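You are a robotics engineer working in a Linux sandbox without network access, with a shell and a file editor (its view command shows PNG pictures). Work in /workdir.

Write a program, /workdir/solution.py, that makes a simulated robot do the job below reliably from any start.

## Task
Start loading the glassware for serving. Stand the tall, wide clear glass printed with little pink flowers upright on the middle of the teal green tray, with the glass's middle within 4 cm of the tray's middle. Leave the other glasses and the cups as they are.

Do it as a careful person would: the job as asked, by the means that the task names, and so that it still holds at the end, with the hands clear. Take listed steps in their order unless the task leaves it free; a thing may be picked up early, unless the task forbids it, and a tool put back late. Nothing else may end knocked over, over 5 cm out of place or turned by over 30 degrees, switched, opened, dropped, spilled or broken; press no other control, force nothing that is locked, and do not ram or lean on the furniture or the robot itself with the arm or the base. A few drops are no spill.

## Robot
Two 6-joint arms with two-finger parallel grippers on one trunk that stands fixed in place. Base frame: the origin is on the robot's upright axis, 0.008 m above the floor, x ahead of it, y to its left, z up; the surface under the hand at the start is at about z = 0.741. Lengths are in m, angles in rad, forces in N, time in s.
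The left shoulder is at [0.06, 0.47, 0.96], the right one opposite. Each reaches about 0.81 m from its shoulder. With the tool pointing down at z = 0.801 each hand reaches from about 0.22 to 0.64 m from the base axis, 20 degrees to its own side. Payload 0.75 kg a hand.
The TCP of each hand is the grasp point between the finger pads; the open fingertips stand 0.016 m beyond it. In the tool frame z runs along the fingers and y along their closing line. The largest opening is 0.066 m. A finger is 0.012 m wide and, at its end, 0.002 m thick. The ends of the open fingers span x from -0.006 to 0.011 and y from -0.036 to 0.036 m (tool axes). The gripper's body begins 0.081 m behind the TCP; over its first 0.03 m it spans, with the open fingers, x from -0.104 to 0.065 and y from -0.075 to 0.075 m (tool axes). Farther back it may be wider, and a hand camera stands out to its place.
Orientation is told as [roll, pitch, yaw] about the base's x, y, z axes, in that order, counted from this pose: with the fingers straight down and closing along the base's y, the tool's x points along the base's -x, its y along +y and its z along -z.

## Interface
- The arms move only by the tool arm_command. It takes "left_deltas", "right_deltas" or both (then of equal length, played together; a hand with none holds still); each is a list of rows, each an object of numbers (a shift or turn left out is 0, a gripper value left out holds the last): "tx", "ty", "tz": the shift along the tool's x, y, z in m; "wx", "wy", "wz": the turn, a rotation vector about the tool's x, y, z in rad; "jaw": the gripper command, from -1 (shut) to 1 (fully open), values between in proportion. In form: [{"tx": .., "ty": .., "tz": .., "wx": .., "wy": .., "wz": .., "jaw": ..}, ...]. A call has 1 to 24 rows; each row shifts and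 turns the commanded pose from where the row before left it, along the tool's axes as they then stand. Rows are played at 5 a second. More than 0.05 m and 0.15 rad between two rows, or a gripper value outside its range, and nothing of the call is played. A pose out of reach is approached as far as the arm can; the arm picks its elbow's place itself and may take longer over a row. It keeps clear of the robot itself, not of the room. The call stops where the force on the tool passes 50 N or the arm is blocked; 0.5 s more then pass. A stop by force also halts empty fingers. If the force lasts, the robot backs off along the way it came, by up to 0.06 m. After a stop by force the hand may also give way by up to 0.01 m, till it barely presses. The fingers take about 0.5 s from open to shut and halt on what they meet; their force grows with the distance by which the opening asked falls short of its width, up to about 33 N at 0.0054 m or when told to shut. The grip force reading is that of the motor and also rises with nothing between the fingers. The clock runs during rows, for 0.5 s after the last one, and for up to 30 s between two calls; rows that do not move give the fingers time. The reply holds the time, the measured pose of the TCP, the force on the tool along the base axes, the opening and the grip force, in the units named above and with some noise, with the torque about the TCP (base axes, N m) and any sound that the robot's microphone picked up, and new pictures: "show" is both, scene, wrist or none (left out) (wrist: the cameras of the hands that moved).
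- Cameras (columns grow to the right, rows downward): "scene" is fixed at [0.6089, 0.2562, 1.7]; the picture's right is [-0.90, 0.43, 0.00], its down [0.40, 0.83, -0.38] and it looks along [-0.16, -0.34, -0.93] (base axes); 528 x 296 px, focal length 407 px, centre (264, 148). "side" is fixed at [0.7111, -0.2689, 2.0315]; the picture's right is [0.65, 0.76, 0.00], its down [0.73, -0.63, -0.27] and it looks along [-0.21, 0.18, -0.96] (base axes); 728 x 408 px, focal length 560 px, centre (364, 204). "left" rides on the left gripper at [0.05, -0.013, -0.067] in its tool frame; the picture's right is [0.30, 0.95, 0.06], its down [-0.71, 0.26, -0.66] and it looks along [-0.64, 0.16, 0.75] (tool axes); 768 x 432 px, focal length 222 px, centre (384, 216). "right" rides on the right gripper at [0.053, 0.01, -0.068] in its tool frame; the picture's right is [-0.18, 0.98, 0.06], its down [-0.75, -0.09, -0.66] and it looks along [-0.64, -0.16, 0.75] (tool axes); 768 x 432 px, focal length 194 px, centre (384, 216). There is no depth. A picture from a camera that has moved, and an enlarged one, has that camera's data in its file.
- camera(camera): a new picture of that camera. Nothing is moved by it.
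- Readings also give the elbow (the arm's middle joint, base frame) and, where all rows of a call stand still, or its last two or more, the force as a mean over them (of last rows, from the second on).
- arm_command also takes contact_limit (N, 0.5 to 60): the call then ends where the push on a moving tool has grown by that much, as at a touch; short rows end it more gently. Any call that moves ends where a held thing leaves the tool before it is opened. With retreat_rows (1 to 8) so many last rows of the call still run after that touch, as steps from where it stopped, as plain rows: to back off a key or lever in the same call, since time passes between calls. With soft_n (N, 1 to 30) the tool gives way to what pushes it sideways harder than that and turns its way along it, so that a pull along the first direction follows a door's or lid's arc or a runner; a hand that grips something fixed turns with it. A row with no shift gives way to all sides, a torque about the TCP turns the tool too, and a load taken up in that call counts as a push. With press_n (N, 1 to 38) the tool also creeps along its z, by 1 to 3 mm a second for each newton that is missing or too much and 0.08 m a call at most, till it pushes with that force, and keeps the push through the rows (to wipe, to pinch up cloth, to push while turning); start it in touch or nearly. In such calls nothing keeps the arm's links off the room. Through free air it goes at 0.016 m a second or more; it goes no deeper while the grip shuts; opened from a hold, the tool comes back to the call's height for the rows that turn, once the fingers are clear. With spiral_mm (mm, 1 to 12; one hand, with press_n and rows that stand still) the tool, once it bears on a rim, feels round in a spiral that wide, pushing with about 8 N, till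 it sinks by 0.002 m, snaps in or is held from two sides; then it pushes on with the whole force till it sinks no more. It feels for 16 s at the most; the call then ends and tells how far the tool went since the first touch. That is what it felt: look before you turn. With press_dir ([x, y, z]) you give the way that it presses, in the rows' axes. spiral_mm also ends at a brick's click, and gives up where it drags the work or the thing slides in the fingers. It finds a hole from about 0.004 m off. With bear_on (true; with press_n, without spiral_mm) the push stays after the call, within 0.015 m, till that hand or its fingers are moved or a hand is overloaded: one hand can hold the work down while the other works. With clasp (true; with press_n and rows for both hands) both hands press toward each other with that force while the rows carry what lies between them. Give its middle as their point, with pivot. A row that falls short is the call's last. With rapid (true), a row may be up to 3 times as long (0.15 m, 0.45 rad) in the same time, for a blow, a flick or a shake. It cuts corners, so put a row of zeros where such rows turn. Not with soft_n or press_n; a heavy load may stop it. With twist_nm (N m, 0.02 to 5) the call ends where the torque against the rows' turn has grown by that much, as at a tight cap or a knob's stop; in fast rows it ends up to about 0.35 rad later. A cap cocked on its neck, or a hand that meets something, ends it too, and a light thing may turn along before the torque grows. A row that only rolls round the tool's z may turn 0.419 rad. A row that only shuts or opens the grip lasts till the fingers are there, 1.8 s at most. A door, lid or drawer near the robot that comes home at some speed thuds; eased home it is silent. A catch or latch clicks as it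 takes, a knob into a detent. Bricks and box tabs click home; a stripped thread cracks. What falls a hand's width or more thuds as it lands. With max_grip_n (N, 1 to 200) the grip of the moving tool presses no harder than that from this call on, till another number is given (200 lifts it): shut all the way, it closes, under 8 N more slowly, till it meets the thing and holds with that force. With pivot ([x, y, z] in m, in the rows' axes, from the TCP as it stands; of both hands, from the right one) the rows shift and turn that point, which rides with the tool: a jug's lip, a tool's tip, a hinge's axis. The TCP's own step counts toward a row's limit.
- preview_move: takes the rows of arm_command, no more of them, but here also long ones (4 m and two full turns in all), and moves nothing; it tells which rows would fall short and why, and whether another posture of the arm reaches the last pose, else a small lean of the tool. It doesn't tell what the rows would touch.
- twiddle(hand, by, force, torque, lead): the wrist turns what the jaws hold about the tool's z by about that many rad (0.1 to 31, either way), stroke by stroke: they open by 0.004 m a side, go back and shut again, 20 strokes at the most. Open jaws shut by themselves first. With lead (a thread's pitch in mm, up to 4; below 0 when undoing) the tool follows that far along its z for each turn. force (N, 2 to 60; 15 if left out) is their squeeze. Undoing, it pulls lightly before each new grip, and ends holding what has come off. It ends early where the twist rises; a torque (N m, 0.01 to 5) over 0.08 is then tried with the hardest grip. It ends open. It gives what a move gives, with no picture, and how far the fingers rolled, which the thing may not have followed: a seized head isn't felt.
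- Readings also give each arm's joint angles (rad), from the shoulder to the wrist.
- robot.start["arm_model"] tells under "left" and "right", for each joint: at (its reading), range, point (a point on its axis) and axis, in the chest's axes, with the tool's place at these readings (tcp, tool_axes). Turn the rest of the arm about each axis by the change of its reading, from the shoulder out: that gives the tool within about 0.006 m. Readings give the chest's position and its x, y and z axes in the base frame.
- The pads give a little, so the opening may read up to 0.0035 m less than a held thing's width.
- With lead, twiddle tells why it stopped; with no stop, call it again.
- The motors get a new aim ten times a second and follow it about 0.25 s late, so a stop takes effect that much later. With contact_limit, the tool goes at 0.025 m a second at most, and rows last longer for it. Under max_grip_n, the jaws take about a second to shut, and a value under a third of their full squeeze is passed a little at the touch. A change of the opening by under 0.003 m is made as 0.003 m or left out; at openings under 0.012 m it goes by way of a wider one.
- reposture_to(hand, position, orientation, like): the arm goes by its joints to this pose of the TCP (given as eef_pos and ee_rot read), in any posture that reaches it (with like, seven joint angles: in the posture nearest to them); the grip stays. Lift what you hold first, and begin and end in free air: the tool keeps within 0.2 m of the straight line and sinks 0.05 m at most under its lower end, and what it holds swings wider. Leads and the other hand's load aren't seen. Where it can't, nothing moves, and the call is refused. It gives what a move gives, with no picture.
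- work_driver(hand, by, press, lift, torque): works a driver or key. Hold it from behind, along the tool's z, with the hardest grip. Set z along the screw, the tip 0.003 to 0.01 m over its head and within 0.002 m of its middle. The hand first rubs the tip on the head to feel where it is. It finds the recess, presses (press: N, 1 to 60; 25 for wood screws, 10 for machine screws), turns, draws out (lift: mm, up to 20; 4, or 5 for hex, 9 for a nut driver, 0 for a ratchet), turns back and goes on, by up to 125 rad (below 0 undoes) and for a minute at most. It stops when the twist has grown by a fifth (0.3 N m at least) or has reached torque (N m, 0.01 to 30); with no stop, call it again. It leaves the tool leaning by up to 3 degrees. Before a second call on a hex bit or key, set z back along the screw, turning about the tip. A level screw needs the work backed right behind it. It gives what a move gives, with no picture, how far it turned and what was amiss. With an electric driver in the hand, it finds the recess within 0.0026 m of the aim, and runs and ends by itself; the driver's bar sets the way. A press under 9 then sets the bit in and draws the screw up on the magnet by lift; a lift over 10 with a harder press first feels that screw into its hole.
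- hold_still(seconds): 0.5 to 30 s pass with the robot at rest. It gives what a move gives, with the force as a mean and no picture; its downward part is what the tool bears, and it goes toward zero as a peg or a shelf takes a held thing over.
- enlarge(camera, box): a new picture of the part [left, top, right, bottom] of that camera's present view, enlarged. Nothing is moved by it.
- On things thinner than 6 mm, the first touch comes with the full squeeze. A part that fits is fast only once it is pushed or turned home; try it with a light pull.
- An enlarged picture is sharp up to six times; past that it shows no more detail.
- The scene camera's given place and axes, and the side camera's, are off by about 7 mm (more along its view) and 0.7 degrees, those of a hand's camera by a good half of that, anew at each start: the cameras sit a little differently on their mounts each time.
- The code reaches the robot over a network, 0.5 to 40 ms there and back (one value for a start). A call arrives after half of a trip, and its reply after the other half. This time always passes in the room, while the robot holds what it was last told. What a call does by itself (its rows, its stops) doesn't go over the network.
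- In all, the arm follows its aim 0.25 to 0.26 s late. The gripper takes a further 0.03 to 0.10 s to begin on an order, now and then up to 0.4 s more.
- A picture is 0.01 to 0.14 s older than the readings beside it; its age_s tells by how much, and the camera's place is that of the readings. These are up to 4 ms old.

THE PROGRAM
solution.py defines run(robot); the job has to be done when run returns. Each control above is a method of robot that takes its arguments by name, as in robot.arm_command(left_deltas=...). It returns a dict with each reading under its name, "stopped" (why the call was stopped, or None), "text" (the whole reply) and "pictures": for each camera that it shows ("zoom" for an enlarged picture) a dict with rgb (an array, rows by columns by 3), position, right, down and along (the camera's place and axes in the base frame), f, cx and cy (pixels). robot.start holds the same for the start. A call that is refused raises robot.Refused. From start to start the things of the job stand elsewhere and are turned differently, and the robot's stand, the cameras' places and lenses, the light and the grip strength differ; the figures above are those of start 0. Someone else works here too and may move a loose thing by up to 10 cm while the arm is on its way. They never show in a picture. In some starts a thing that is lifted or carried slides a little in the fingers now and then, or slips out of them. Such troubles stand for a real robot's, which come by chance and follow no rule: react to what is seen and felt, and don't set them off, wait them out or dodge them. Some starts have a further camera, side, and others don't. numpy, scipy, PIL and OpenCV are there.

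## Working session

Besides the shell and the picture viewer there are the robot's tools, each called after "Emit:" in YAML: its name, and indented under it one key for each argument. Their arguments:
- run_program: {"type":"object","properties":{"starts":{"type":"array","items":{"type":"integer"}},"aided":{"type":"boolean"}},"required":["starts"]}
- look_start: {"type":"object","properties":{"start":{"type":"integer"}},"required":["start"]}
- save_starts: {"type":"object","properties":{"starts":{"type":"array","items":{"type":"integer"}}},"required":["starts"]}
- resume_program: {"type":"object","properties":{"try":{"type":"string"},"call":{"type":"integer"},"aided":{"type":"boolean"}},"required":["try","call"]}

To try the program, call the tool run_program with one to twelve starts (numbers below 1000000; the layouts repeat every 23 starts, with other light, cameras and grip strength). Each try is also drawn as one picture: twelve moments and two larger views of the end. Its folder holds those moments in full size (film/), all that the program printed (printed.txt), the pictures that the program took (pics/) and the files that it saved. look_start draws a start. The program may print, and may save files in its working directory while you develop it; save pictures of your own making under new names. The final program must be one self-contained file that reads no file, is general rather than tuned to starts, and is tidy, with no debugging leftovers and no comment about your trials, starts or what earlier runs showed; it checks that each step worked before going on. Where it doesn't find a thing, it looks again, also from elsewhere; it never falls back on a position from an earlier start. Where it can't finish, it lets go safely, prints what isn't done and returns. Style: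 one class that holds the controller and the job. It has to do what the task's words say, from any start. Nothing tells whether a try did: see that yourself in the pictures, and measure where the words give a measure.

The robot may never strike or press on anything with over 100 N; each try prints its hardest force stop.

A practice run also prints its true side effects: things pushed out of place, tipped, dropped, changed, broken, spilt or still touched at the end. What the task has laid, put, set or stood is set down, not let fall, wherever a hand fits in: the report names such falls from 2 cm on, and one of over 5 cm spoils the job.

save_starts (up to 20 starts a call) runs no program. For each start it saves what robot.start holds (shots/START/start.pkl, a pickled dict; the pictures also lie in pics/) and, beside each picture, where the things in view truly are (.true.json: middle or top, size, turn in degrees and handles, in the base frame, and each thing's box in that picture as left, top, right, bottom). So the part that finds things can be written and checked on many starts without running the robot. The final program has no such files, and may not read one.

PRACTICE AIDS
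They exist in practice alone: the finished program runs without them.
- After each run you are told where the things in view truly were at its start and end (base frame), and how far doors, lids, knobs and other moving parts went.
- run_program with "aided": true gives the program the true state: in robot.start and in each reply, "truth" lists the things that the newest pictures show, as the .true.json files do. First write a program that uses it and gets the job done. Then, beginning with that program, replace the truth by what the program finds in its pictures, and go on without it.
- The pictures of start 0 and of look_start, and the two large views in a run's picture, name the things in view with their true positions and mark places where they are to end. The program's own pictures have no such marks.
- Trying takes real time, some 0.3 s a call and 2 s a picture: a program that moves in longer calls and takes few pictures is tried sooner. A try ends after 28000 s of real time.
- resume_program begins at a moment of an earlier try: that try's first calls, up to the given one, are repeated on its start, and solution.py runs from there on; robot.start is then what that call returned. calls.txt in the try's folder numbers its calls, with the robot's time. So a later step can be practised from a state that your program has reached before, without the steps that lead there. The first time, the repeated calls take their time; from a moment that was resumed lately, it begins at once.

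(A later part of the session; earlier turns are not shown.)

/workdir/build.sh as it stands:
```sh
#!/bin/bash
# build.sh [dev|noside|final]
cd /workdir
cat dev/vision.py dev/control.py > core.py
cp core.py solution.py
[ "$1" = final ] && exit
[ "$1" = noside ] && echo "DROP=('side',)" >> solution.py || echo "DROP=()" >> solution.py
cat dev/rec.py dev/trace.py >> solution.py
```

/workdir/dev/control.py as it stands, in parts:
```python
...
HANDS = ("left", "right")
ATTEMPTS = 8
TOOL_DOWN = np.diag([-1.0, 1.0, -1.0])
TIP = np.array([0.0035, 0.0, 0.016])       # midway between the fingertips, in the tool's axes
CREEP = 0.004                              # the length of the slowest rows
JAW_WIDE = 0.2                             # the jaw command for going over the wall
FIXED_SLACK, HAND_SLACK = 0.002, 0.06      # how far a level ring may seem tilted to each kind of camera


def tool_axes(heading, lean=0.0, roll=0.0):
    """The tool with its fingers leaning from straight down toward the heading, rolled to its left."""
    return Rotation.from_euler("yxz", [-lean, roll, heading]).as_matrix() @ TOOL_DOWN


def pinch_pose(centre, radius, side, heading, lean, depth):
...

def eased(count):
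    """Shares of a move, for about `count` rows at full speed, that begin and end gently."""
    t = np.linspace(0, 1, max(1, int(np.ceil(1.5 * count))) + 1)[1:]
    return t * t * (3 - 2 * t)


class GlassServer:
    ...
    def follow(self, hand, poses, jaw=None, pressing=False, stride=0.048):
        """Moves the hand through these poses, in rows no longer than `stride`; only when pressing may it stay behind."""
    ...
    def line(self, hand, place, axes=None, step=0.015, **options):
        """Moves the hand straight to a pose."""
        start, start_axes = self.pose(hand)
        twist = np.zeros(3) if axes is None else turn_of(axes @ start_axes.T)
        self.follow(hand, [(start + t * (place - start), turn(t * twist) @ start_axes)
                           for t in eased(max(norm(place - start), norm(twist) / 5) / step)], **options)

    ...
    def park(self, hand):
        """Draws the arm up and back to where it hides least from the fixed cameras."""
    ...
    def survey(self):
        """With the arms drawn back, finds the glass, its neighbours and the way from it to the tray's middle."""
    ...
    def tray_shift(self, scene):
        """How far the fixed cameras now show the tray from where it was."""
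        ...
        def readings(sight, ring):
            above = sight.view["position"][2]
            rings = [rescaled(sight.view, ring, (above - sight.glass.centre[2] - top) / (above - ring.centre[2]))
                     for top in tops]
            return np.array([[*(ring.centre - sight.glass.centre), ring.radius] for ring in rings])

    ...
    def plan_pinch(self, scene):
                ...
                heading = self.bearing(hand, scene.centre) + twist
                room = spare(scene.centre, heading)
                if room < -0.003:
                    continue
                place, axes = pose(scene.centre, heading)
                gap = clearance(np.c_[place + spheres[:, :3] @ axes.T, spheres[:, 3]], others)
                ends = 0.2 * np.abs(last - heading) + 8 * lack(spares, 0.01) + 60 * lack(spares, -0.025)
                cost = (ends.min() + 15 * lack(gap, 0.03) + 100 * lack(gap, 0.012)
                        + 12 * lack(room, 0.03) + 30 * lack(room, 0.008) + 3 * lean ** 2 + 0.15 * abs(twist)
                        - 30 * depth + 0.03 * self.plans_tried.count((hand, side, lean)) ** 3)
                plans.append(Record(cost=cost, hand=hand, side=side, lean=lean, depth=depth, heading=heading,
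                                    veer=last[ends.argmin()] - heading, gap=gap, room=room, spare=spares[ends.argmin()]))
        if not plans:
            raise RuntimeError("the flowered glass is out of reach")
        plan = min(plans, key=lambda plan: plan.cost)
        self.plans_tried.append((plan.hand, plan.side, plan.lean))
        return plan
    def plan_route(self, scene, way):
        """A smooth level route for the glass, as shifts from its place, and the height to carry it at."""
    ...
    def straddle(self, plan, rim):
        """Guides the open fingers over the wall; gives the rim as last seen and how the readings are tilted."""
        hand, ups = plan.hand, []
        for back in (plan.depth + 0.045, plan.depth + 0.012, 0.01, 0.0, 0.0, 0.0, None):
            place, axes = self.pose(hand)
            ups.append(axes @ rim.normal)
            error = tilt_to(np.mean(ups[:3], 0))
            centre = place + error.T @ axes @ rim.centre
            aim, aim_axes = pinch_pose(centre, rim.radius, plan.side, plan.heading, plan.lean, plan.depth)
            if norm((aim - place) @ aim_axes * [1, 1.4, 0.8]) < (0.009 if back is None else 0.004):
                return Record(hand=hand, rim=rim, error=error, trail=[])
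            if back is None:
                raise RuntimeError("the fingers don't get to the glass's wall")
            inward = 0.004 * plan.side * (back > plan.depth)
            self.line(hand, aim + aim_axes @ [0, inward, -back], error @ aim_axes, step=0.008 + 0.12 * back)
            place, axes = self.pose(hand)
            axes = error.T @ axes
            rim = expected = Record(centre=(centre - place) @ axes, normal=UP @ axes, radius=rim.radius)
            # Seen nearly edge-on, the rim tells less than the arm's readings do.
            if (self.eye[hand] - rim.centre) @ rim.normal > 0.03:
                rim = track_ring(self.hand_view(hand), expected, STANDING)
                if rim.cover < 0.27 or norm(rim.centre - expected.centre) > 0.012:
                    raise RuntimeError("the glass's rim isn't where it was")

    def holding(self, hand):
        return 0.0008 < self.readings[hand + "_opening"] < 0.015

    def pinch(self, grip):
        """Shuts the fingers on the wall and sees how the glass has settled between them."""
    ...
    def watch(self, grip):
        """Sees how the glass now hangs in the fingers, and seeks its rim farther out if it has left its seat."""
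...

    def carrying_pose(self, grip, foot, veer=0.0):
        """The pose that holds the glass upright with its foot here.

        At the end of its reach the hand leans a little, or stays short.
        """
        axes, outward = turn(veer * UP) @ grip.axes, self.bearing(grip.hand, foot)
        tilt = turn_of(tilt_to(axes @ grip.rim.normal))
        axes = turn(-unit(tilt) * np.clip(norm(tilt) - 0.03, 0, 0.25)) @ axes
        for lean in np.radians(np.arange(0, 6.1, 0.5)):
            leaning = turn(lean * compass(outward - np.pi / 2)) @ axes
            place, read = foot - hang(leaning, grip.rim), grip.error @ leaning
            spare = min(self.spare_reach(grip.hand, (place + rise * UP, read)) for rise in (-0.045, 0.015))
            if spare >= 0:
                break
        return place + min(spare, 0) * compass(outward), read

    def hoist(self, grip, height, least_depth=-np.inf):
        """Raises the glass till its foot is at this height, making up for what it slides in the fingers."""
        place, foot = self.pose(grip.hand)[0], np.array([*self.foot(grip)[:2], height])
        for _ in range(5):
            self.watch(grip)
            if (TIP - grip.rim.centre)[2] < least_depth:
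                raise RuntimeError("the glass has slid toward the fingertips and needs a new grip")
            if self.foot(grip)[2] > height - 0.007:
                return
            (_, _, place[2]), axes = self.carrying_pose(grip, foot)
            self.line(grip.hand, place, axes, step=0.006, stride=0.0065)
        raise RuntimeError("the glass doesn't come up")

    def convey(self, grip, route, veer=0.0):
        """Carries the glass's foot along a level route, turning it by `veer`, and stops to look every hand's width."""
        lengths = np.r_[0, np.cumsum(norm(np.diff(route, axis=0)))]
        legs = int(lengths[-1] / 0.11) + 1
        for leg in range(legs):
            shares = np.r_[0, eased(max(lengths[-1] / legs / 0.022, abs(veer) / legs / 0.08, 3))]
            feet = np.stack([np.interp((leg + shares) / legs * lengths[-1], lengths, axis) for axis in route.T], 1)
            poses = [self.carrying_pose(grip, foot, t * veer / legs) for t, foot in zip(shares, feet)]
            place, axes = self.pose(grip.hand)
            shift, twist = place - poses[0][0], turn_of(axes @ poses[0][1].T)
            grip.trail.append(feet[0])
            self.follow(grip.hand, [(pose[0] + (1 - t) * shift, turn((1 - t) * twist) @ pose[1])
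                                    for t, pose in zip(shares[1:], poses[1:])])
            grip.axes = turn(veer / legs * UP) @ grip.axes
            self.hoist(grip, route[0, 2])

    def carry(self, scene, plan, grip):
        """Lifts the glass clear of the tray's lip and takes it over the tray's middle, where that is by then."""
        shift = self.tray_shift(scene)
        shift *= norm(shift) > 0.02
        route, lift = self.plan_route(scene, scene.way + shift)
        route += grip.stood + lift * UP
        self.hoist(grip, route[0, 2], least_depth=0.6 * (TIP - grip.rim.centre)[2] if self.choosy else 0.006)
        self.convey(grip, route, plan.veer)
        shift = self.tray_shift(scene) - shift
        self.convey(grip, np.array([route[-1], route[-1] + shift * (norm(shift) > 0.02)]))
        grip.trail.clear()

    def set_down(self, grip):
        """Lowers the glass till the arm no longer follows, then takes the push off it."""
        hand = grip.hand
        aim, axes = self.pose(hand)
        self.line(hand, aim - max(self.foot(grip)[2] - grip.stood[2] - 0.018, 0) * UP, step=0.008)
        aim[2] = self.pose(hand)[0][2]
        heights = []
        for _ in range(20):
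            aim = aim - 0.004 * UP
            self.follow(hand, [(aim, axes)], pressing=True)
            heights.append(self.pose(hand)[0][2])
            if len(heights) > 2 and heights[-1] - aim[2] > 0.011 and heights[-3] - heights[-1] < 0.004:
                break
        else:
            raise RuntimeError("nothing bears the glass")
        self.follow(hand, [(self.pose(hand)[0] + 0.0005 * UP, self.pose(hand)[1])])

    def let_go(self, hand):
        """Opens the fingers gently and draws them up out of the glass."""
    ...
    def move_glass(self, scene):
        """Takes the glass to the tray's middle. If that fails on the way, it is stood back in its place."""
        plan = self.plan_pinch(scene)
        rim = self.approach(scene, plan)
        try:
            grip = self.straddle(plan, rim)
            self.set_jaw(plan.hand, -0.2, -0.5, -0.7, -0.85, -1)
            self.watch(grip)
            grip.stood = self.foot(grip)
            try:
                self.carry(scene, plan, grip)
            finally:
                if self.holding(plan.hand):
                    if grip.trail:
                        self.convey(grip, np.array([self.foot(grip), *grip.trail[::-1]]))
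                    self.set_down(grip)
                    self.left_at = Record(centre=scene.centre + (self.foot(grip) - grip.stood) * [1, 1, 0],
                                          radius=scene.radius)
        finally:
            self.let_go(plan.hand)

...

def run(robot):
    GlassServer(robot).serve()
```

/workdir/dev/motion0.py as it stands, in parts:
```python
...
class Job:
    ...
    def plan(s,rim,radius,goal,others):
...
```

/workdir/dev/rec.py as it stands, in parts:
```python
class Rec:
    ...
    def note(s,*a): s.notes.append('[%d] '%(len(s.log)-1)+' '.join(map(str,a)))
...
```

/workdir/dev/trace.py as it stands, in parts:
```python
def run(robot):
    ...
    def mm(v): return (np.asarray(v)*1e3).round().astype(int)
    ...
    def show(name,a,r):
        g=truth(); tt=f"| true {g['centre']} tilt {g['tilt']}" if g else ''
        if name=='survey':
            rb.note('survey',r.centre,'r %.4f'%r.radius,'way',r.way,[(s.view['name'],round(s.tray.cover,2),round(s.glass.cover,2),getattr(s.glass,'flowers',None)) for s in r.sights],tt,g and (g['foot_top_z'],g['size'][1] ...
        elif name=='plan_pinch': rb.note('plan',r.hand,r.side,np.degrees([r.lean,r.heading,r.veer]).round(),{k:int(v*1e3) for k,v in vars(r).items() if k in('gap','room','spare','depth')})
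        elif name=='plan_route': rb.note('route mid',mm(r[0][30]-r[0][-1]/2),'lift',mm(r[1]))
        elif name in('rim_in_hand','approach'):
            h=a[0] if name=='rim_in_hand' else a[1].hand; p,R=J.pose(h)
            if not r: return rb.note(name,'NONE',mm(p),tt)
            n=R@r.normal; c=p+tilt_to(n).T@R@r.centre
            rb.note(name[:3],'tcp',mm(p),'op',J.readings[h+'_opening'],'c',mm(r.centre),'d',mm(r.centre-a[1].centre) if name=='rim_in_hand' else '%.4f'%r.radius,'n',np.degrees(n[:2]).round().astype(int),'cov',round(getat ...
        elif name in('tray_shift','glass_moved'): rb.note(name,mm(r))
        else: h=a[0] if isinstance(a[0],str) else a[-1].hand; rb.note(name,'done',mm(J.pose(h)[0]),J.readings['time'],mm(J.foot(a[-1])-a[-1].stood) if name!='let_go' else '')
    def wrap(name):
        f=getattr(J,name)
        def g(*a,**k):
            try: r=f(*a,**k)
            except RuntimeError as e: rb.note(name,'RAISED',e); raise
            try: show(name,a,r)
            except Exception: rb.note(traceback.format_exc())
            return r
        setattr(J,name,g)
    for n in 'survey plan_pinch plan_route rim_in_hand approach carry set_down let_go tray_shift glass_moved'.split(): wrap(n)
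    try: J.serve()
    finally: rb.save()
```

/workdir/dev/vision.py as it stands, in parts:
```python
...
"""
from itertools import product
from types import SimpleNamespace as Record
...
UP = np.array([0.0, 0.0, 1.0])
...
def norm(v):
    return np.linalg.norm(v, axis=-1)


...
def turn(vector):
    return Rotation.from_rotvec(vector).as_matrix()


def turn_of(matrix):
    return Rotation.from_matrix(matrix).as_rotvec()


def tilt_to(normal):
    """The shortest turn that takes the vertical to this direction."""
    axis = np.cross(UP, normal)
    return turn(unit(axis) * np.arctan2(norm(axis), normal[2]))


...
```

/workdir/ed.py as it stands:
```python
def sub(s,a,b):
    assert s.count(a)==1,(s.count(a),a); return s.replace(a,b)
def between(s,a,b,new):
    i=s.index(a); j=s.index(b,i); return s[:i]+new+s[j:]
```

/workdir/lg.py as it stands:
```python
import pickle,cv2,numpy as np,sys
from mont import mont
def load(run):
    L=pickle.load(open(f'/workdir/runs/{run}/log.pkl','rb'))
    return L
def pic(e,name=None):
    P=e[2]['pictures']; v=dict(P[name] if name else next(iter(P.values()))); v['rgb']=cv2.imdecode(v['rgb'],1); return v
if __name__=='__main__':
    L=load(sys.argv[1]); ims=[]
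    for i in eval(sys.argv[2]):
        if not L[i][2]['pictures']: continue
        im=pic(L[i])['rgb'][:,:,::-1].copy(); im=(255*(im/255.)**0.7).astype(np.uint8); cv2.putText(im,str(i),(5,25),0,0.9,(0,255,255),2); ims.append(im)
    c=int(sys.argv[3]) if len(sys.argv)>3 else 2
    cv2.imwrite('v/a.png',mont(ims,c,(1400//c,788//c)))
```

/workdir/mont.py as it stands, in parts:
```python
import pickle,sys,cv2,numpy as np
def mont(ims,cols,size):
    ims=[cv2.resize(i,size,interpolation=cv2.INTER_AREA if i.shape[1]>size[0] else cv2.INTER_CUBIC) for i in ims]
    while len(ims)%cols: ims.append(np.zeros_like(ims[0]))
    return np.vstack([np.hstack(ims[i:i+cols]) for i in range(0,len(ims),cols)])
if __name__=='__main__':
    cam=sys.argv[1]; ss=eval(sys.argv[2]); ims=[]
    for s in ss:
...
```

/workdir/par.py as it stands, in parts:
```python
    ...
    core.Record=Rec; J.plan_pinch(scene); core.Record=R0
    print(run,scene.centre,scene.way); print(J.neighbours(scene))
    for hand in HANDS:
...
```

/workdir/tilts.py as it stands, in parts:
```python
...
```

```bash
cd /workdir && python3 - <<'E'
from ed import *
s=open('dev/control.py').read()
s=sub(s,'''each kind of camera
''','''each kind of camera

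# How far a rim may be from where it is expected: along the tool's x, y and z, and turned about its x and y.
STANDING = (0.004, 0.004, 0.004, 0.03, 0.03)
SETTLING = (0.004, 0.003, 0.002, 0.06, 0.07)
HELD = (0.002, 0.001, 0.002, 0.02, 0.03)
SLIDING = (0.008, 0.0015, 0.015, 0.04, 0.15)
''')
s=sub(s,'''def eased(count):''','''def lack(value, wanted):
    return np.maximum(wanted - value, 0)


def eased(count):''')
s=sub(s,"rim=rim, error=error, trail=[])","rim=rim, error=error, veer=0.0, trail=[])")
s=sub(s,"def carrying_pose(self, grip, foot, veer=0.0):","def carrying_pose(self, grip, foot, veer):")
s=sub(s,"holds the glass upright with its foot here.","holds the glass upright with its foot here, turned by `veer` from how it was taken.")
s=between(s,"    def hoist(","    def set_down(",'''    def hoist(self, grip, height, least_depth=-np.inf):
        """Raises the glass till its foot is at this height, making up for what it slides in the fingers."""
        place, foot = self.pose(grip.hand)[0], np.array([*self.foot(grip)[:2], height])
        for _ in range(5):
            if self.foot(grip)[2] > height - 0.007:
                return
            (_, _, place[2]), axes = self.carrying_pose(grip, foot, grip.veer)
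            self.line(grip.hand, place, axes, step=0.006, stride=0.0065)
            self.watch(grip)
            if (TIP - grip.rim.centre)[2] < least_depth:
                raise RuntimeError("the glass has slid toward the fingertips and needs a new grip")
        raise RuntimeError("the glass doesn't come up")

    def convey(self, grip, route, veer):
        """Carries the glass's foot along a level route, turning it to `veer`, and stops to look every hand's width."""
        lengths = np.r_[0, np.cumsum(norm(np.diff(route, axis=0)))]
        legs = int(lengths[-1] / 0.11) + 1
        turning = (veer - grip.veer) / legs
        for leg in range(legs):
            self.hoist(grip, route[-1, 2])
            shares = np.r_[0, eased(max(lengths[-1] / legs / 0.022, abs(turning) / 0.08, 3))]
            feet = np.stack([np.interp((leg + shares) / legs * lengths[-1], lengths, axis) for axis in route.T], 1)
            poses = [self.carrying_pose(grip, foot, grip.veer + t * turning) for t, foot in zip(shares, feet)]
            place, axes = self.pose(grip.hand)
            shift, twist = place - poses[0][0], turn_of(axes @ poses[0][1].T)
            grip.trail.append(feet[0])
            self.follow(grip.hand, [(pose[0] + (1 - t) * shift, turn((1 - t) * twist) @ pose[1])
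                                    for t, pose in zip(shares[1:], poses[1:])])
            grip.veer += turning
            self.watch(grip)

    def carry(self, scene, plan, grip):
        """Lifts the glass clear of the tray's lip and takes it over the tray's middle, where that is by then."""
        shift = self.tray_shift(scene)
        shift *= norm(shift) > 0.02
        route, lift = self.plan_route(scene, scene.way + shift)
        route += grip.stood + lift * UP
        self.hoist(grip, route[0, 2], least_depth=0.6 * (TIP - grip.rim.centre)[2] if self.choosy else 0.006)
        self.convey(grip, route, plan.veer)
        shift = self.tray_shift(scene) - shift
        if norm(shift) > 0.02:
            self.convey(grip, np.array([route[-1], route[-1] + shift]), plan.veer)
        grip.trail.clear()

    def carry_back(self, grip):
        """If the glass is still on its way, takes it back the way it came."""
        if grip.trail and self.holding(grip.hand):
            self.convey(grip, np.array([self.foot(grip), *grip.trail[::-1]]), 0.0)

''')
s=between(s,"    def set_down(","        aim, axes = self.pose(hand)",'''    def set_down(self, scene, grip):
        """If the glass is held, lowers it till the arm no longer follows, then takes the push off it."""
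        hand = grip.hand
        if not self.holding(hand):
            return
''')
s=sub(s,'''0.0005 * UP, self.pose(hand)[1])])
''','''0.0005 * UP, self.pose(hand)[1])])
        self.left_at = Record(centre=scene.centre + (self.foot(grip) - grip.stood) * [1, 1, 0], radius=scene.radius)
''')
s=between(s,"        try:\n            grip = self.straddle","def run(robot)",'''        with ExitStack() as come_what_may:
            come_what_may.callback(self.let_go, plan.hand)
            grip = self.straddle(plan, rim)
            self.pinch(grip)
            come_what_may.callback(self.set_down, scene, grip)
            come_what_may.callback(self.carry_back, grip)
            self.carry(scene, plan, grip)

    def serve(self):
        """Looks, and moves the glass, till it is seen to stand in its place."""
        unseen = 0
        for attempt in range(ATTEMPTS + 1):
            self.choosy = attempt < ATTEMPTS - 2
            try:
                unseen += 1
                scene = self.survey()
                unseen = 0
                if norm(scene.way) < (0.027 if self.choosy else 0.035):
                    print(f"The flowered glass stands {100 * norm(scene.way):.1f} cm from the teal tray's middle.")
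                    return
                if attempt < ATTEMPTS:
                    self.move_glass(scene)
            except (RuntimeError, self.robot.Refused) as trouble:
                print(f"Setback: {trouble}.")
                if unseen == SEARCHES:
                    break
        for hand in HANDS:
            with suppress(RuntimeError, self.robot.Refused):
                self.park(hand)
        print("Not done: the flowered glass isn't seen standing on the middle of the teal tray.")


''')
s=sub(s,"ATTEMPTS = 8\n","ATTEMPTS = 8\nSEARCHES = 3                               # so many vain searches in a row end the job\n")
open('dev/control.py','w').write(s)
s=open('dev/vision.py').read()
s=sub(s,"from itertools","from contextlib import ExitStack, suppress\nfrom itertools")
open('dev/vision.py','w').write(s)
s=open('dev/trace.py').read()
s=between(s,"        elif name in('rim_in_hand'","        elif name in('tray_shift'",'''        elif name in('track_ring','approach'):
            h=a[0]['name'] if name=='track_ring' else a[1].hand; p,R=J.pose(h)
            n=R@r.normal; c=p+tilt_to(n).T@R@r.centre
            rb.note({STANDING:'rim',SETTLING:'rim',HELD:'rim',SLIDING:'WIDE'}[a[2]] if name=='track_ring' else 'app','tcp',mm(p),'op',J.readings[h+'_opening'],'c',mm(r.centre),'d',mm(r.centre-a[1].centre) if name=='track_ring' else '%.4f'%r.radius,'n',np.degrees(n[:2]).round().astype(int),'cov',round(getattr(r,'cover',0),2),'err',mm(c-[*g['centre'][:2],g['centre'][2]+g['size'][2]/2]) if g and not g['tilt'] else '',tt)
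''')
s=sub(s,"f=getattr(J,name)","f=getattr(J,name,None) or globals()[name]")
s=sub(s,"setattr(J,name,g)","setattr(J,name,g) if hasattr(J,name) else globals().update({name:g})")
s=sub(s,"rim_in_hand approach carry","track_ring approach carry")
open('dev/trace.py','w').write(s)
E
./build.sh dev; sed -i 's/; print(J.neighbours(scene))//; s/\[:12 if hand==.left. else 2\]/[:3 if hand=="left" else 0]/' par.py; python3 par.py 016_start21 016_start44 016_start41 016_start19 016_start1
```

```text
016_start21 [ 0.402 -0.088  0.777] [ 0.199  0.177 -0.   ]
left -1 [ 20. -28.  13.] {'cost': 143, 'depth': 24, 'gap': 14, 'room': 19, 'spare': 7} [1.037 0.887]
left -1 [ 15. -18.  13.] {'cost': 192, 'depth': 24, 'gap': 16, 'room': 8, 'spare': -1} [1.091 0.762]
left -1 [ 20. -38.  23.] {'cost': 194, 'depth': 24, 'gap': 15, 'room': 15, 'spare': 7} [1.058 0.844]
016_start44 [ 0.409 -0.094  0.773] [ 0.198  0.177 -0.   ]
left -1 [ 20. -28.  13.] {'cost': 242, 'depth': 30, 'gap': 16, 'room': 6, 'spare': -4} [1.107 0.778]
left -1 [ 20. -18.   3.] {'cost': 243, 'depth': 30, 'gap': 12, 'room': 7, 'spare': -4} [1.1   0.792]
left -1 [ 20. -28.  13.] {'cost': 269, 'depth': 24, 'gap': 19, 'room': 9, 'spare': -1} [1.091 0.792]
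016_start41 [ 0.488 -0.032  0.886] [ 0.216  0.211 -0.   ]
left 1 [ 30. -50.  -5.] {'cost': 571, 'depth': 36, 'gap': 9, 'room': 18, 'spare': -10} [0.901 0.86 ]
left 1 [ 30. -40.  -5.] {'cost': 584, 'depth': 36, 'gap': 13, 'room': 5, 'spare': -12} [0.976 0.715]
left 1 [ 30. -50.  -5.] {'cost': 615, 'depth': 30, 'gap': 11, 'room': 18, 'spare': -10} [0.889 0.867]
016_start19 [ 0.386 -0.098  0.881] [ 0.229  0.189 -0.   ]
left -1 [ 25. -60.  46.] {'cost': 169, 'depth': 36, 'gap': 17, 'room': 7, 'spare': 6} [0.959 0.74 ]
left -1 [ 30. -60.  26.] {'cost': 170, 'depth': 36, 'gap': 13, 'room': 24, 'spare': 7} [0.882 0.913]
left -1 [ 30. -70.  36.] {'cost': 216, 'depth': 36, 'gap': 24, 'room': 11, 'spare': 7} [0.95  0.781]
016_start1 [ 0.392 -0.06   0.791] [ 0.219  0.167 -0.   ]
left 1 [ 15. -78.  -5.] {'cost': -485, 'depth': 36, 'gap': 16, 'room': 26, 'spare': 0} [0.996 0.943]
left 1 [ 15. -68.  -5.] {'cost': -422, 'depth': 36, 'gap': 16, 'room': 19, 'spare': 0} [1.03  0.874]
left 1 [ 20. -68.   5.] {'cost': -402, 'depth': 36, 'gap': 12, 'room': 35, 'spare': 10} [0.965 1.022]
```

```bash
cd /workdir && sed -i 's/30 \* lack(room, 0.008)/25 * lack(room, 0.015)/' dev/control.py && ./build.sh dev && python3 -c "import solution" && cat notes.sh
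```

```text
#!/bin/bash
# notes.sh [grep pattern] [run number] [starts...]
cd /workdir/runs; P=${1:-.}; N=${2:-$(ls | tail -1 | cut -c1-3)}; shift; shift
D=$(ls -d ${N}_* | sort -t t -k3 -n); [ -n "$1" ] && D=$(for s in "$@"; do echo ${N}_start$s; done)
for d in $D; do echo "== $d"; grep -E "$P" $d/notes.txt | sed -E 's/ +/ /g; s/\[ /[/g; s/err \|/|/; s/0\.([0-9]{3})([],])/\1\2/g; s/, /,/g; s/ true//; s/rim tcp //'; done
```

Emit:
run_program:
  starts: [21,44,41,67,64,42]
  aided: true

```text
start 21: the program ran to its end; ended at 71 s after 60 calls; force stops 0; side effects: none; picture: runs/017_start21/film.png
truly, at the start (base frame, m): floral glass middle [0.409, -0.093, 0.714], turned 35.0 degrees; tray green top [0.609, 0.084, 0.656], turned 92.0 degrees; dimpled glass middle [0.467, 0.257, 0.692], turned 108.0 degrees; dimpled glass middle [0.559, 0.271, 0.692], turned 33.0 degrees; short glass middle [0.372, 0.227, 0.695], turned 97.0 degrees; short glass middle [0.4, 0.129, 0.695], turned 114.0 degrees; dimpled glass middle [0.442, 0.339, 0.692], turned 108.0 degrees; short glass middle [0.356, 0.321, 0.695], turned 108.0 degrees; dimpled glass middle [0.55, 0.364, 0.692], turned 108.0 degrees; slim glass middle [0.408, -0.172, 0.72], turned -17.0 degrees; faceted glass middle [0.414, -0.237, 0.711], turned 58.0 degrees; dimpled glass middle [0.657, 0.273, 0.692], turned 83.0 degrees; short glass middle [0.38, 0.04, 0.695], turned 108.0 degrees; plastic cup middle [0.372, -0.328, 0.698], turned -71.0 degrees; dimpled glass middle [0.472, 0.429, 0.692], turned 58.0 degrees; tray middle [0.609, 0.084, 0.662], turned 92.0 degrees
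truly, at the end (base frame, m): floral glass middle [0.616, 0.078, 0.718], turned 56.0 degrees; tray green top [0.609, 0.084, 0.656], turned 92.0 degrees; plastic cup middle [0.372, -0.328, 0.698], turned -71.0 degrees; short glass middle [0.356, 0.321, 0.695], turned 108.0 degrees; dimpled glass middle [0.384, 0.413, 0.692], turned 83.0 degrees; short glass middle [0.372, 0.227, 0.695], turned 97.0 degrees; water jug middle [0.289, 0.629, 0.736], turned 63.0 degrees; faceted glass middle [0.414, -0.237, 0.711], turned 58.0 degrees; plastic cup middle [0.452, -0.404, 0.698], turned -67.0 degrees; dimpled glass middle [0.442, 0.339, 0.692], turned 108.0 degrees; coaster middle [0.272, 0.505, 0.656], turned 102.0 degrees
The flowered glass stands 1.0 cm from the teal tray's middle.

start 44: the program ran to its end; ended at 75 s after 57 calls; force stops 0; side effects: none; picture: runs/017_start44/film.png
truly, at the start (base frame, m): floral glass middle [0.409, -0.093, 0.714], turned 35.0 degrees; tray green top [0.609, 0.084, 0.656], turned 92.0 degrees; slim glass middle [0.408, -0.172, 0.72], turned -17.0 degrees; faceted glass middle [0.414, -0.237, 0.711], turned 58.0 degrees; plain highball glass middle [0.349, -0.027, 0.718], turned -17.0 degrees; short glass middle [0.4, 0.129, 0.695], turned 114.0 degrees; short glass middle [0.372, 0.227, 0.695], turned 97.0 degrees; plastic cup middle [0.372, -0.328, 0.698], turned -71.0 degrees; short glass middle [0.38, 0.04, 0.695], turned 108.0 degrees; mint plastic cup middle [0.475, -0.32, 0.698], turned -107.0 degrees; dimpled glass middle [0.467, 0.257, 0.692], turned 108.0 degrees; short glass middle [0.356, 0.321, 0.695], turned 108.0 degrees; dimpled glass middle [0.442, 0.339, 0.692], turned 108.0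 degrees; pale grey plastic cup middle [0.539, -0.354, 0.698], turned 93.0 degrees; dimpled glass middle [0.559, 0.271, 0.692], turned 33.0 degrees; tray middle [0.619, -0.165, 0.662], turned 92.0 degrees
truly, at the end (base frame, m): floral glass middle [0.615, 0.082, 0.718], turned 47.0 degrees; tray green top [0.609, 0.084, 0.656], turned 92.0 degrees; water jug middle [0.289, 0.629, 0.736], turned 63.0 degrees; dimpled glass middle [0.384, 0.413, 0.692], turned 83.0 degrees; coaster middle [0.272, 0.505, 0.656], turned 102.0 degrees; short glass middle [0.356, 0.321, 0.695], turned 108.0 degrees; plastic cup middle [0.372, -0.328, 0.698], turned -71.0 degrees
The flowered glass stands 0.6 cm from the teal tray's middle.

start 41: the program ran to its end; ended at 62 s after 46 calls; force stops 0; side effects: none; picture: runs/017_start41/film.png
truly, at the start (base frame, m): floral glass middle [0.492, -0.035, 0.824], turned 43.0 degrees; tray green top [0.708, 0.176, 0.76], turned 96.0 degrees; short glass middle [0.444, 0.303, 0.803], turned 117.0 degrees; short glass middle [0.473, 0.186, 0.803], turned 112.0 degrees; short glass middle [0.453, 0.11, 0.803], turned 112.0 degrees; short glass middle [0.347, 0.411, 0.803], turned 61.0 degrees; plain highball glass middle [0.423, 0.031, 0.829], turned -13.0 degrees; dimpled glass middle [0.537, 0.364, 0.8], turned 112.0 degrees; dimpled glass middle [0.502, 0.457, 0.8], turned 112.0 degrees; plastic cup middle [0.569, -0.393, 0.808], turned -63.0 degrees; dimpled glass middle [0.431, 0.536, 0.8], turned 87.0 degrees; dimpled glass middle [0.641, 0.387, 0.8], turned 37.0 degrees; navy plastic cup middle [0.66, -0.43, 0.808], turned -103.0 degrees; plastic cup middle [0.443, -0.291, 0.808], turned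 -66.0 degrees; dimpled glass middle [0.624, 0.493, 0.8], turned 112.0 degrees; dimpled glass middle [0.53, 0.562, 0.8], turned 62.0 degrees
truly, at the end (base frame, m): floral glass middle [0.694, 0.181, 0.829], turned 37.0 degrees; tray green top [0.708, 0.176, 0.76], turned 96.0 degrees; short glass middle [0.347, 0.411, 0.803], turned 61.0 degrees; short glass middle [0.444, 0.303, 0.803], turned 117.0 degrees; dimpled glass middle [0.431, 0.536, 0.8], turned 87.0 degrees; dimpled glass middle [0.502, 0.457, 0.8], turned 112.0 degrees; dimpled glass middle [0.537, 0.364, 0.8], turned 112.0 degrees; coaster middle [0.296, 0.633, 0.759], turned 106.0 degrees; short glass middle [0.473, 0.186, 0.803], turned 112.0 degrees; dimpled glass middle [0.53, 0.562, 0.8], turned 62.0 degrees
The flowered glass stands 1.6 cm from the teal tray's middle.

start 67: the program ran to its end; ended at 163 s after 120 calls; force stops 0; side effects: none; picture: runs/017_start67/film.png
truly, at the start (base frame, m): floral glass middle [0.409, -0.093, 0.714], turned 35.0 degrees; tray green top [0.609, 0.084, 0.656], turned 92.0 degrees; dimpled glass middle [0.467, 0.257, 0.692], turned 108.0 degrees; slim glass middle [0.408, -0.172, 0.72], turned -17.0 degrees; dimpled glass middle [0.559, 0.271, 0.692], turned 33.0 degrees; dimpled glass middle [0.442, 0.339, 0.692], turned 108.0 degrees; short glass middle [0.372, 0.227, 0.695], turned 97.0 degrees; faceted glass middle [0.414, -0.237, 0.711], turned 58.0 degrees; dimpled glass middle [0.55, 0.364, 0.692], turned 108.0 degrees; short glass middle [0.356, 0.321, 0.695], turned 108.0 degrees; short glass middle [0.4, 0.129, 0.695], turned 114.0 degrees; plain highball glass middle [0.349, -0.027, 0.718], turned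 -17.0 degrees; dimpled glass middle [0.472, 0.429, 0.692], turned 58.0 degrees; plastic cup middle [0.372, -0.328, 0.698], turned -71.0 degrees; dimpled glass middle [0.657, 0.273, 0.692], turned 83.0 degrees; dimpled glass middle [0.384, 0.413, 0.692], turned 83.0 degrees
truly, at the end (base frame, m): floral glass middle [0.613, 0.083, 0.718], turned 54.0 degrees; tray green top [0.609, 0.084, 0.656], turned 92.0 degrees; plastic cup middle [0.372, -0.328, 0.698], turned -71.0 degrees; water jug middle [0.289, 0.629, 0.736], turned 63.0 degrees; dimpled glass middle [0.384, 0.413, 0.692], turned 83.0 degrees; short glass middle [0.356, 0.321, 0.695], turned 108.0 degrees; coaster middle [0.272, 0.505, 0.656], turned 102.0 degrees; faceted glass middle [0.414, -0.237, 0.711], turned 58.0 degrees; plastic cup middle [0.452, -0.404, 0.698], turned -67.0 degrees; dimpled glass middle [0.442, 0.339, 0.692], turned 108.0 degrees
Setback: the left hand didn't get where it was sent.
Setback: the left hand didn't get where it was sent.
The flowered glass stands 0.5 cm from the teal tray's middle.

start 64: the program ran to its end; ended at 79 s after 50 calls; force stops 0; side effects: none; picture: runs/017_start64/film.png
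truly, at the start (base frame, m): floral glass middle [0.492, -0.035, 0.824], turned 43.0 degrees; tray green top [0.708, 0.176, 0.76], turned 96.0 degrees; plain highball glass middle [0.423, 0.031, 0.829], turned -13.0 degrees; slim glass middle [0.501, -0.131, 0.831], turned -13.0 degrees; faceted glass middle [0.512, -0.204, 0.82], turned 62.0 degrees; short glass middle [0.453, 0.11, 0.803], turned 112.0 degrees; short glass middle [0.473, 0.186, 0.803], turned 112.0 degrees; plastic cup middle [0.443, -0.291, 0.808], turned -66.0 degrees; short glass middle [0.444, 0.303, 0.803], turned 117.0 degrees; short glass middle [0.347, 0.411, 0.803], turned 61.0 degrees; mint plastic cup middle [0.589, -0.295, 0.808], turned -103.0 degrees; dimpled glass middle [0.537, 0.364, 0.8], turned 112.0 degrees; dimpled glass middle [0.502, 0.457, 0.8], turned 112.0 degrees; plastic cup middle [0.569, -0.393, 0.808], turned -63.0 degrees
truly, at the end (base frame, m): floral glass middle [0.732, 0.182, 0.829], turned 101.0 degrees; tray green top [0.708, 0.176, 0.76], turned 96.0 degrees; water jug middle [0.306, 0.777, 0.854], turned 67.0 degrees; coaster middle [0.296, 0.633, 0.759], turned 106.0 degrees; short glass middle [0.347, 0.411, 0.803], turned 61.0 degrees; dimpled glass middle [0.431, 0.536, 0.8], turned 87.0 degrees; coaster middle [0.439, 0.653, 0.759], turned 97.0 degrees; plastic cup middle [0.443, -0.291, 0.808], turned -66.0 degrees; dimpled glass middle [0.502, 0.457, 0.8], turned 112.0 degrees; dimpled glass middle [0.53, 0.562, 0.8], turned 62.0 degrees
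The flowered glass stands 2.4 cm from the teal tray's middle.

start 42: the program ran to its end; ended at 77 s after 53 calls; force stops 0; side effects: none; picture: runs/017_start42/film.png
truly, at the start (base frame, m): floral glass middle [0.383, -0.096, 0.809], turned 41.0 degrees; tray green top [0.613, 0.095, 0.745], turned 92.0 degrees; slim glass middle [0.383, -0.192, 0.815], turned -18.0 degrees; plain highball glass middle [0.319, -0.026, 0.814], turned -18.0 degrees; short glass middle [0.355, 0.049, 0.788], turned 107.0 degrees; short glass middle [0.376, 0.162, 0.788], turned 105.0 degrees; faceted glass middle [0.387, -0.284, 0.805], turned 50.0 degrees; plastic cup middle [0.322, -0.365, 0.792], turned -104.0 degrees; short glass middle [0.358, 0.275, 0.788], turned 107.0 degrees; mint plastic cup middle [0.457, -0.362, 0.792], turned -108.0 degrees; dimpled glass middle [0.458, 0.295, 0.785], turned 107.0 degrees; short glass middle [0.321, 0.375, 0.788], turned 102.0 degrees; plastic cup middle [0.429, -0.458, 0.792], turned -68.0 degrees; pale grey plastic cup middle [0.529, -0.402, 0.792], turned 92.0 degrees; dimpled glass middle [0.432, 0.389, 0.785], turned 107.0 degrees; tray middle [0.624, -0.189, 0.752], turned 91.0 degrees
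truly, at the end (base frame, m): floral glass middle [0.612, 0.098, 0.813], turned 48.0 degrees; tray green top [0.613, 0.095, 0.745], turned 92.0 degrees; water jug middle [0.264, 0.722, 0.842], turned 62.0 degrees; plastic cup middle [0.322, -0.365, 0.792], turned -104.0 degrees; coaster middle [0.242, 0.581, 0.744], turned 101.0 degrees; dimpled glass middle [0.367, 0.474, 0.785], turned 82.0 degrees; faceted glass middle [0.387, -0.284, 0.805], turned 50.0 degrees; slim glass middle [0.383, -0.192, 0.815], turned -18.0 degrees; short glass middle [0.321, 0.375, 0.788], turned 102.0 degrees; coaster middle [0.384, 0.589, 0.744], turned 92.0 degrees; mint plastic cup middle [0.457, -0.362, 0.792], turned -108.0 degrees; dimpled glass middle [0.467, 0.491, 0.785], turned 57.0 degrees; plastic cup middle [0.429, -0.458, 0.792], turned -68.0 degrees; dimpled glass middle [0.432, 0.389, 0.785], turned 107.0 degrees; plain highball glass middle [0.319, -0.026, 0.814], turned -18.0 degrees; short glass middle [0.358, 0.275, 0.788], turned 107.0 degrees
The flowered glass stands 0.3 cm from the teal tray's middle.
```

```bash
cd /workdir; ./notes.sh "survey|plan|app|rim|WIDE|RAISED|done|STOP" 017 67 64 | cut -c1-170
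```

```text
== 017_start67
[6] survey [0.403 -0.093 779] r 0.0397 way [0.2 0.176 -0. ] [('side',1.0,1.0,10),('scene',1.0,1.0,9)] | [409,-093,714] tilt 0 ([653,776],0.0395)
[6] plan left -1 [20. -29. 13.] {'depth': 30,'gap': 16,'room': 12,'spare': 0}
[11] app tcp [399 -31 877] op 0.0401 c [1 -36 109] d 0.0395 n [1 0] cov 0 err [3 10 0] | [409,-093,714] tilt 0
[13] [409 -38 834] op 0.0401 c [-4 -34 66] d [-2 0 0] n [2 0] cov 0.68 err [4 9 1] | [409,-093,714] tilt 0
[15] [422 -47 803] op 0.0401 c [0 -35 31] d [-1 0 -1] n [1 1] cov 0.67 err [5 8 1] | [409,-093,714] tilt 0
[17] [431 -52 775] op 0.0401 c [-1 -38 2] d [-1 0 1] n [1 1] cov 0.63 err [6 7 1] | [409,-093,714] tilt 0
[19] [434 -54 764] op 0.0401 c [-3 -39 -10] d [-1 0 0] n [0 3] cov 0.61 err [7 6 1] | [409,-093,714] tilt 0
[21] [435 -55 764] op 0.0048 c [-3 -37 -10] d [0 1 0] n [0 3] cov 0.43 err [7 5 0] | [411,-092,715] tilt 0
[24] carry RAISED the left hand didn't get where it was sent
[29] set_down done [431 -48 773] 41.2 [-7 12 9]
[32] let_go done [411 -31 926] 47.0 
[38] survey [0.396 -0.081 0.78 ] r 0.0397 way [0.206 0.163 -0. ] [('side',1.0,1.0,8),('scene',1.0,1.0,7)] | [403,-0.08,714] tilt 0 ([653,776],0.0395)
[38] plan left -1 [15. -19. 13.] {'depth': 30,'gap': 12,'room': 16,'spare': -8}
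[43] app tcp [395 -23 882] op 0.0401 c [5 -36 110] d 0.0395 n [1 0] cov 0 err [2 10 1] | [403,-0.08,714] tilt 0
[45] [399 -28 835] op 0.0401 c [-4 -35 64] d [-2 -2 0] n [0 1] cov 0.7 err [2 9 0] | [403,-0.08,714] tilt 0
[47] [411 -35 806] op 0.0401 c [2 -34 33] d [-1 0 0] n [1 1] cov 0.68 err [3 8 1] | [403,-0.08,714] tilt 0
[49] [418 -36 773] op 0.0401 c [-1 -39 0] d [-2 -1 0] n [1 1] cov 0.63 err [4 7 1] | [403,-0.08,714] tilt 0
[51] [422 -38 764] op 0.0401 c [0 -39 -10] d [0 0 0] n [0 2] cov 0.57 err [5 6 1] | [403,-0.08,714] tilt 0
[53] [423 -38 765] op 0.0041 c [0 -35 -13] d [1 3 -3] n [0 0] cov 0.46 err [3 10 6] | [406,-079,714] tilt 0
[56] carry RAISED the left hand didn't get where it was sent
[61] set_down done [422 -33 772] 86.1 [-3 9 6]
[64] let_go done [406 -21 927] 92.5 
[70] survey [0.396 -0.072 0.78 ] r 0.0397 way [0.207 0.155 -0. ] [('side',1.0,1.0,9),('scene',1.0,0.98,8)] | [403,-072,714] tilt 0 ([653,776],0.0395)
[70] plan left -1 [10. -8. 13.] {'depth': 30,'gap': 12,'room': 13,'spare': -17}
[75] app tcp [396 -21 886] op 0.0394 c [8 -35 110] d 0.0394 n [2 1] cov 0 err [1 10 2] | [403,-072,714] tilt 0
[77] [399 -22 838] op 0.0394 c [-1 -35 65] d [-1 -1 1] n [1 1] cov 0.73 err [1 9 1] | [403,-072,714] tilt 0
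[79] [407 -27 807] op 0.0394 c [3 -34 31] d [0 0 -2] n [2 1] cov 0.68 err [2 9 3] | [403,-072,714] tilt 0
[81] [409 -25 774] op 0.0394 c [-2 -40 -1] d [-1 -1 1] n [2 1] cov 0.56 err [3 8 2] | [403,-072,714] tilt 0
[83] [414 -27 765] op 0.0394 c [0 -39 -10] d [-1 -1 0] n [1 2] cov 0.61 err [4 7 2] | [403,-072,714] tilt 0
[85] [415 -27 764] op 0.0024 c [0 -37 -11] d [0 1 -1] n [0 3] cov 0.41 | [404,-0.07,715] tilt 1
[89] [412 -24 795] op 0.0024 c [-1 -38 -10] d [-1 -1 1] n [3 1] cov 0.43 | [0.4,-066,745] tilt 2
[91] [416 -26 808] op 0.0024 c [0 -37 -10] d [0 -1 2] n [3 2] cov 0.42 | [406,-0.07,759] tilt 1
[93] [485 23 816] op 0.0024 c [0 -37 -10] d [0 0 1] n [2 3] cov 0.46 | [478,-021,768] tilt 1
[95] [550 77 808] op 0.0024 c [0 -37 -10] d [0 -1 1] n [2 3] cov 0.45 | [547,034,761] tilt 2
[97] [603 134 793] op 0.0024 c [-1 -37 -11] d [-1 0 0] n [-4 4] cov 0.54 | [604,0.09,749] tilt 5
[99] carry done [603 134 793] 137.6 [205 159 30]
[109] set_down done [610 130 767] 146.8 [216 153 4]
[112] let_go done [587 145 886] 153.7 
[120] survey [0.608 0.084 781] r 0.0401 way [-0.005 -0.001 -0. ] [('side',1.0,0.97,None),('scene',1.0,1.0,14)] | [613,083,718] tilt 0 ([656,0.78],0.0395)
== 017_start64
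[7] survey [0.499 -0.041 886] r 0.0443 way [0.219 0.213 -0. ] [('side',0.67,1.0,6),('scene',0.95,0.98,21)] | [492,-035,824] tilt 0 ([756,893],0.044)
[7] plan left -1 [40. -59. 55.] {'depth': 36,'gap': 15,'room': 22,'spare': 2}
[13] app tcp [507 56 965] op 0.0399 c [-22 -50 93] d 0.0438 n [3 2] cov 0 err [10 0 13] | [492,-035,824] tilt 0
[15] [516 28 954] op 0.0399 c [-1 -40 67] d [1 0 -4] n [3 4] cov 0.5 err [8 5 13] | [492,-035,824] tilt 0
[17] [521 13 930] op 0.0399 c [-2 -37 40] d [1 1 1] n [3 5] cov 0.56 err [9 5 11] | [492,-035,824] tilt 0
[21] [540 -14 892] op 0.0073 c [0 -39 -3] d [2 3 7] n [4 -6] cov 0.27 err [10 4 6] | [496,-035,825] tilt 0
[25] [539 -15 928] op 0.0073 c [1 -40 2] d [1 -1 5] n [1 1] cov 0.27 | [494,-044,0.86] tilt 8
[27] [540 -14 936] op 0.0073 c [1 -40 2] d [1 -1 5] n [3 2] cov 0.31 | [493,-045,869] tilt 9
[29] [604 87 940] op 0.0063 c [-3 -41 -1] d [-3 -2 2] n [8 1] cov 0.17 | [0.57,038,872] tilt 11
[31] [668 169 934] op 0.0036 c [-2 -39 -5] d [-2 0 -2] n [0 5] cov 0.04 | [647,105,851] tilt 6
[31] WIDE tcp [668 169 934] op 0.0036 c [6 -37 23] d [6 2 26] n [1 4] cov 0.4 | [647,105,851] tilt 6
[33] [732 239 932] op 0.0036 c [2 -39 -2] d [2 0 1] n [11 2] cov 0.12 | [728,178,851] tilt 3
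[33] WIDE tcp [732 239 932] op 0.0036 c [3 -37 21] d [3 2 24] n [0 5] cov 0.4 | [728,178,851] tilt 3
[35] carry done [732 239 932] 56.0 [218 211 45]
[40] set_down done [736 242 910] 62.9 [225 214 24]
[43] let_go done [660 261 1000] 68.9 
[50] survey [0.742 0.177 888] r 0.0447 way [-0.023 -0.005 -0. ] [('scene',0.97,0.98,None),('side',0.65,1.0,20)] | [732,182,829] tilt 0 ([0.76,897],0.044)
```

```bash
cd /workdir && python3 tilts.py 017
```

```text
017_start67 l -1 lean 10 d 30 gap 12 room 13 sp -17 [1, 2, 1, 1, 2, 5] 2.4 2.4
017_start67 l -1 lean 15 d 30 gap 12 room 16 sp -8 [0] 4.1 4.1
017_start21 l -1 lean 20 d 24 gap 14 room 19 sp 7 [5, 3, 2, 4, 2, 2, 3] 3.4 3.4
017_start67 l -1 lean 20 d 30 gap 16 room 12 sp 0 [0] 4.8 4.8
017_start44 l -1 lean 25 d 24 gap 15 room 21 sp 5 [5, 4, 5, 4, 3] 3.4 3.4
017_start42 l -1 lean 25 d 36 gap 12 room 31 sp 8 [0, 0, 2, 2, 2, 1] 6.0 6.0
017_start41 l 1 lean 30 d 36 gap 9 room 18 sp -10 [0, 1, 7, 2, 2, 2] 6.0 3.9
017_start64 l -1 lean 40 d 36 gap 15 room 22 sp 2 [0, 8, 9, 11, 6, 3] 7.3 3.6
```

```bash
cd /workdir && python3 lift2.py 017 22; cat cmdp.py; python3 cmdp.py 017_start67 "[24,56,88,90]"; python3 lg.py 017_start64 "[21,25,29,31]" 2
```

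```text
0.593 017_start44 43 [1.18 0.61] [1.19 0.57] -5 674 18 0 23 
0.590 017_start67 109 [1.15 0.66] [1.16 0.64] -4 646 17 2 33 
0.589 017_start21 49 [1.15 0.67] [1.16 0.66] -7 666 15 0 18 
0.589 017_start67 105 [1.14 0.67] [1.14 0.65] 0 639 11 4 29 
0.588 017_start21 34 [1.08 0.68] [1.04 0.71] 33 645 9 11 41 
0.580 017_start67 29 [1.08 0.78] [1.08 0.77] 1 637 17 2 14 
0.579 017_start21 26 [1.09 0.79] [1.06 0.72] -6 646 72 36 10 
0.578 017_start67 90 [1.02 0.8 ] [0.99 0.83] 32 606 9 13 39 
0.578 017_start67 24 [1.09 0.81] [1.08 0.79] -8 645 72 3 34 
0.576 017_start41 38 [0.93 0.71] [0.93 0.71] 110 672 17 0 5 
0.575 017_start67 61 [1.05 0.84] [1.04 0.84] 5 619 17 0 39 
0.574 017_start67 88 [1.05 0.85] [1.02 0.8 ] 0 610 69 31 12 
0.574 017_start67 56 [1.05 0.85] [1.05 0.85] -2 624 71 2 43 
0.567 017_start64 40 [0.9  0.85] [0.9  0.85] 85 713 16 0 18 
0.564 017_start42 44 [0.89 0.89] [0.89 0.89] 78 658 17 0 15 
0.563 017_start44 25 [1.02 0.95] [0.99 0.87] -9 645 72 35 14 
0.563 017_start64 24 [0.89 0.9 ] [0.8 1. ] 78 682 68 36 33 
0.557 017_start41 21 [0.85 0.94] [0.82 0.86] 89 664 75 39 11 
0.551 017_start42 25 [0.83 1.02] [0.79 0.98] 73 631 72 36 12 
import numpy as np,replay,core,sys
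np.set_printoptions(precision=3,suppress=True,linewidth=200)
core.GlassServer.find_eye=lambda s,h,v:np.zeros(3)
rb=replay.Robot(sys.argv[1]); J=core.GlassServer(rb); h='left'
p,R=J.pose(h); want=eval(sys.argv[2])
for i,(n,kw,r) in enumerate(rb.L):
    if n!='arm_command' or h+'_deltas' not in kw: continue
    J.readings=r
    for x in kw[h+'_deltas']:
        p=p+R@[x.get(k,0) for k in('tx','ty','tz')]; R=R@core.turn([x.get(k,0) for k in('wx','wy','wz')])
    q=J.joints(h); qc=J.inverse(h,(p,R),q)
    if i in want: print(i,'cmd',p,'meas',J.pose(h)[0],'qc',qc[[0,1,3,4,5]],'lag',(qc-q)[[0,1,3,4,5]],r[h+'_ft_force'],bool(r['stopped']))
    if r['stopped']: p,R=J.pose(h)
24 cmd [ 0.436 -0.06   0.833] meas [ 0.429 -0.044  0.767] qc [ 0.968  0.985  0.781 -0.055  1.003] lag [ 0.002 -0.099 -0.008  0.013  0.001] [14.4, -20.7, -24.0] False
56 cmd [ 0.425 -0.043  0.833] meas [ 0.417 -0.028  0.767] qc [ 0.97   0.943  0.847 -0.067  1.053] lag [ 0.    -0.106  0.001  0.011  0.001] [19.2, -29.6, -25.5] False
88 cmd [ 0.417 -0.031  0.831] meas [ 0.412 -0.024  0.795] qc [ 0.959  0.958  0.807 -0.022  1.169] lag [-0.003 -0.065  0.011  0.011 -0.014] [0.2, -0.2, -12.3] False
90 cmd [ 0.418 -0.033  0.841] meas [ 0.416 -0.026  0.808] qc [ 0.963  0.922  0.849 -0.038  1.126] lag [ 0.001 -0.065  0.023  0.008 -0.019] [22.9, -30.4, -9.4] False
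```

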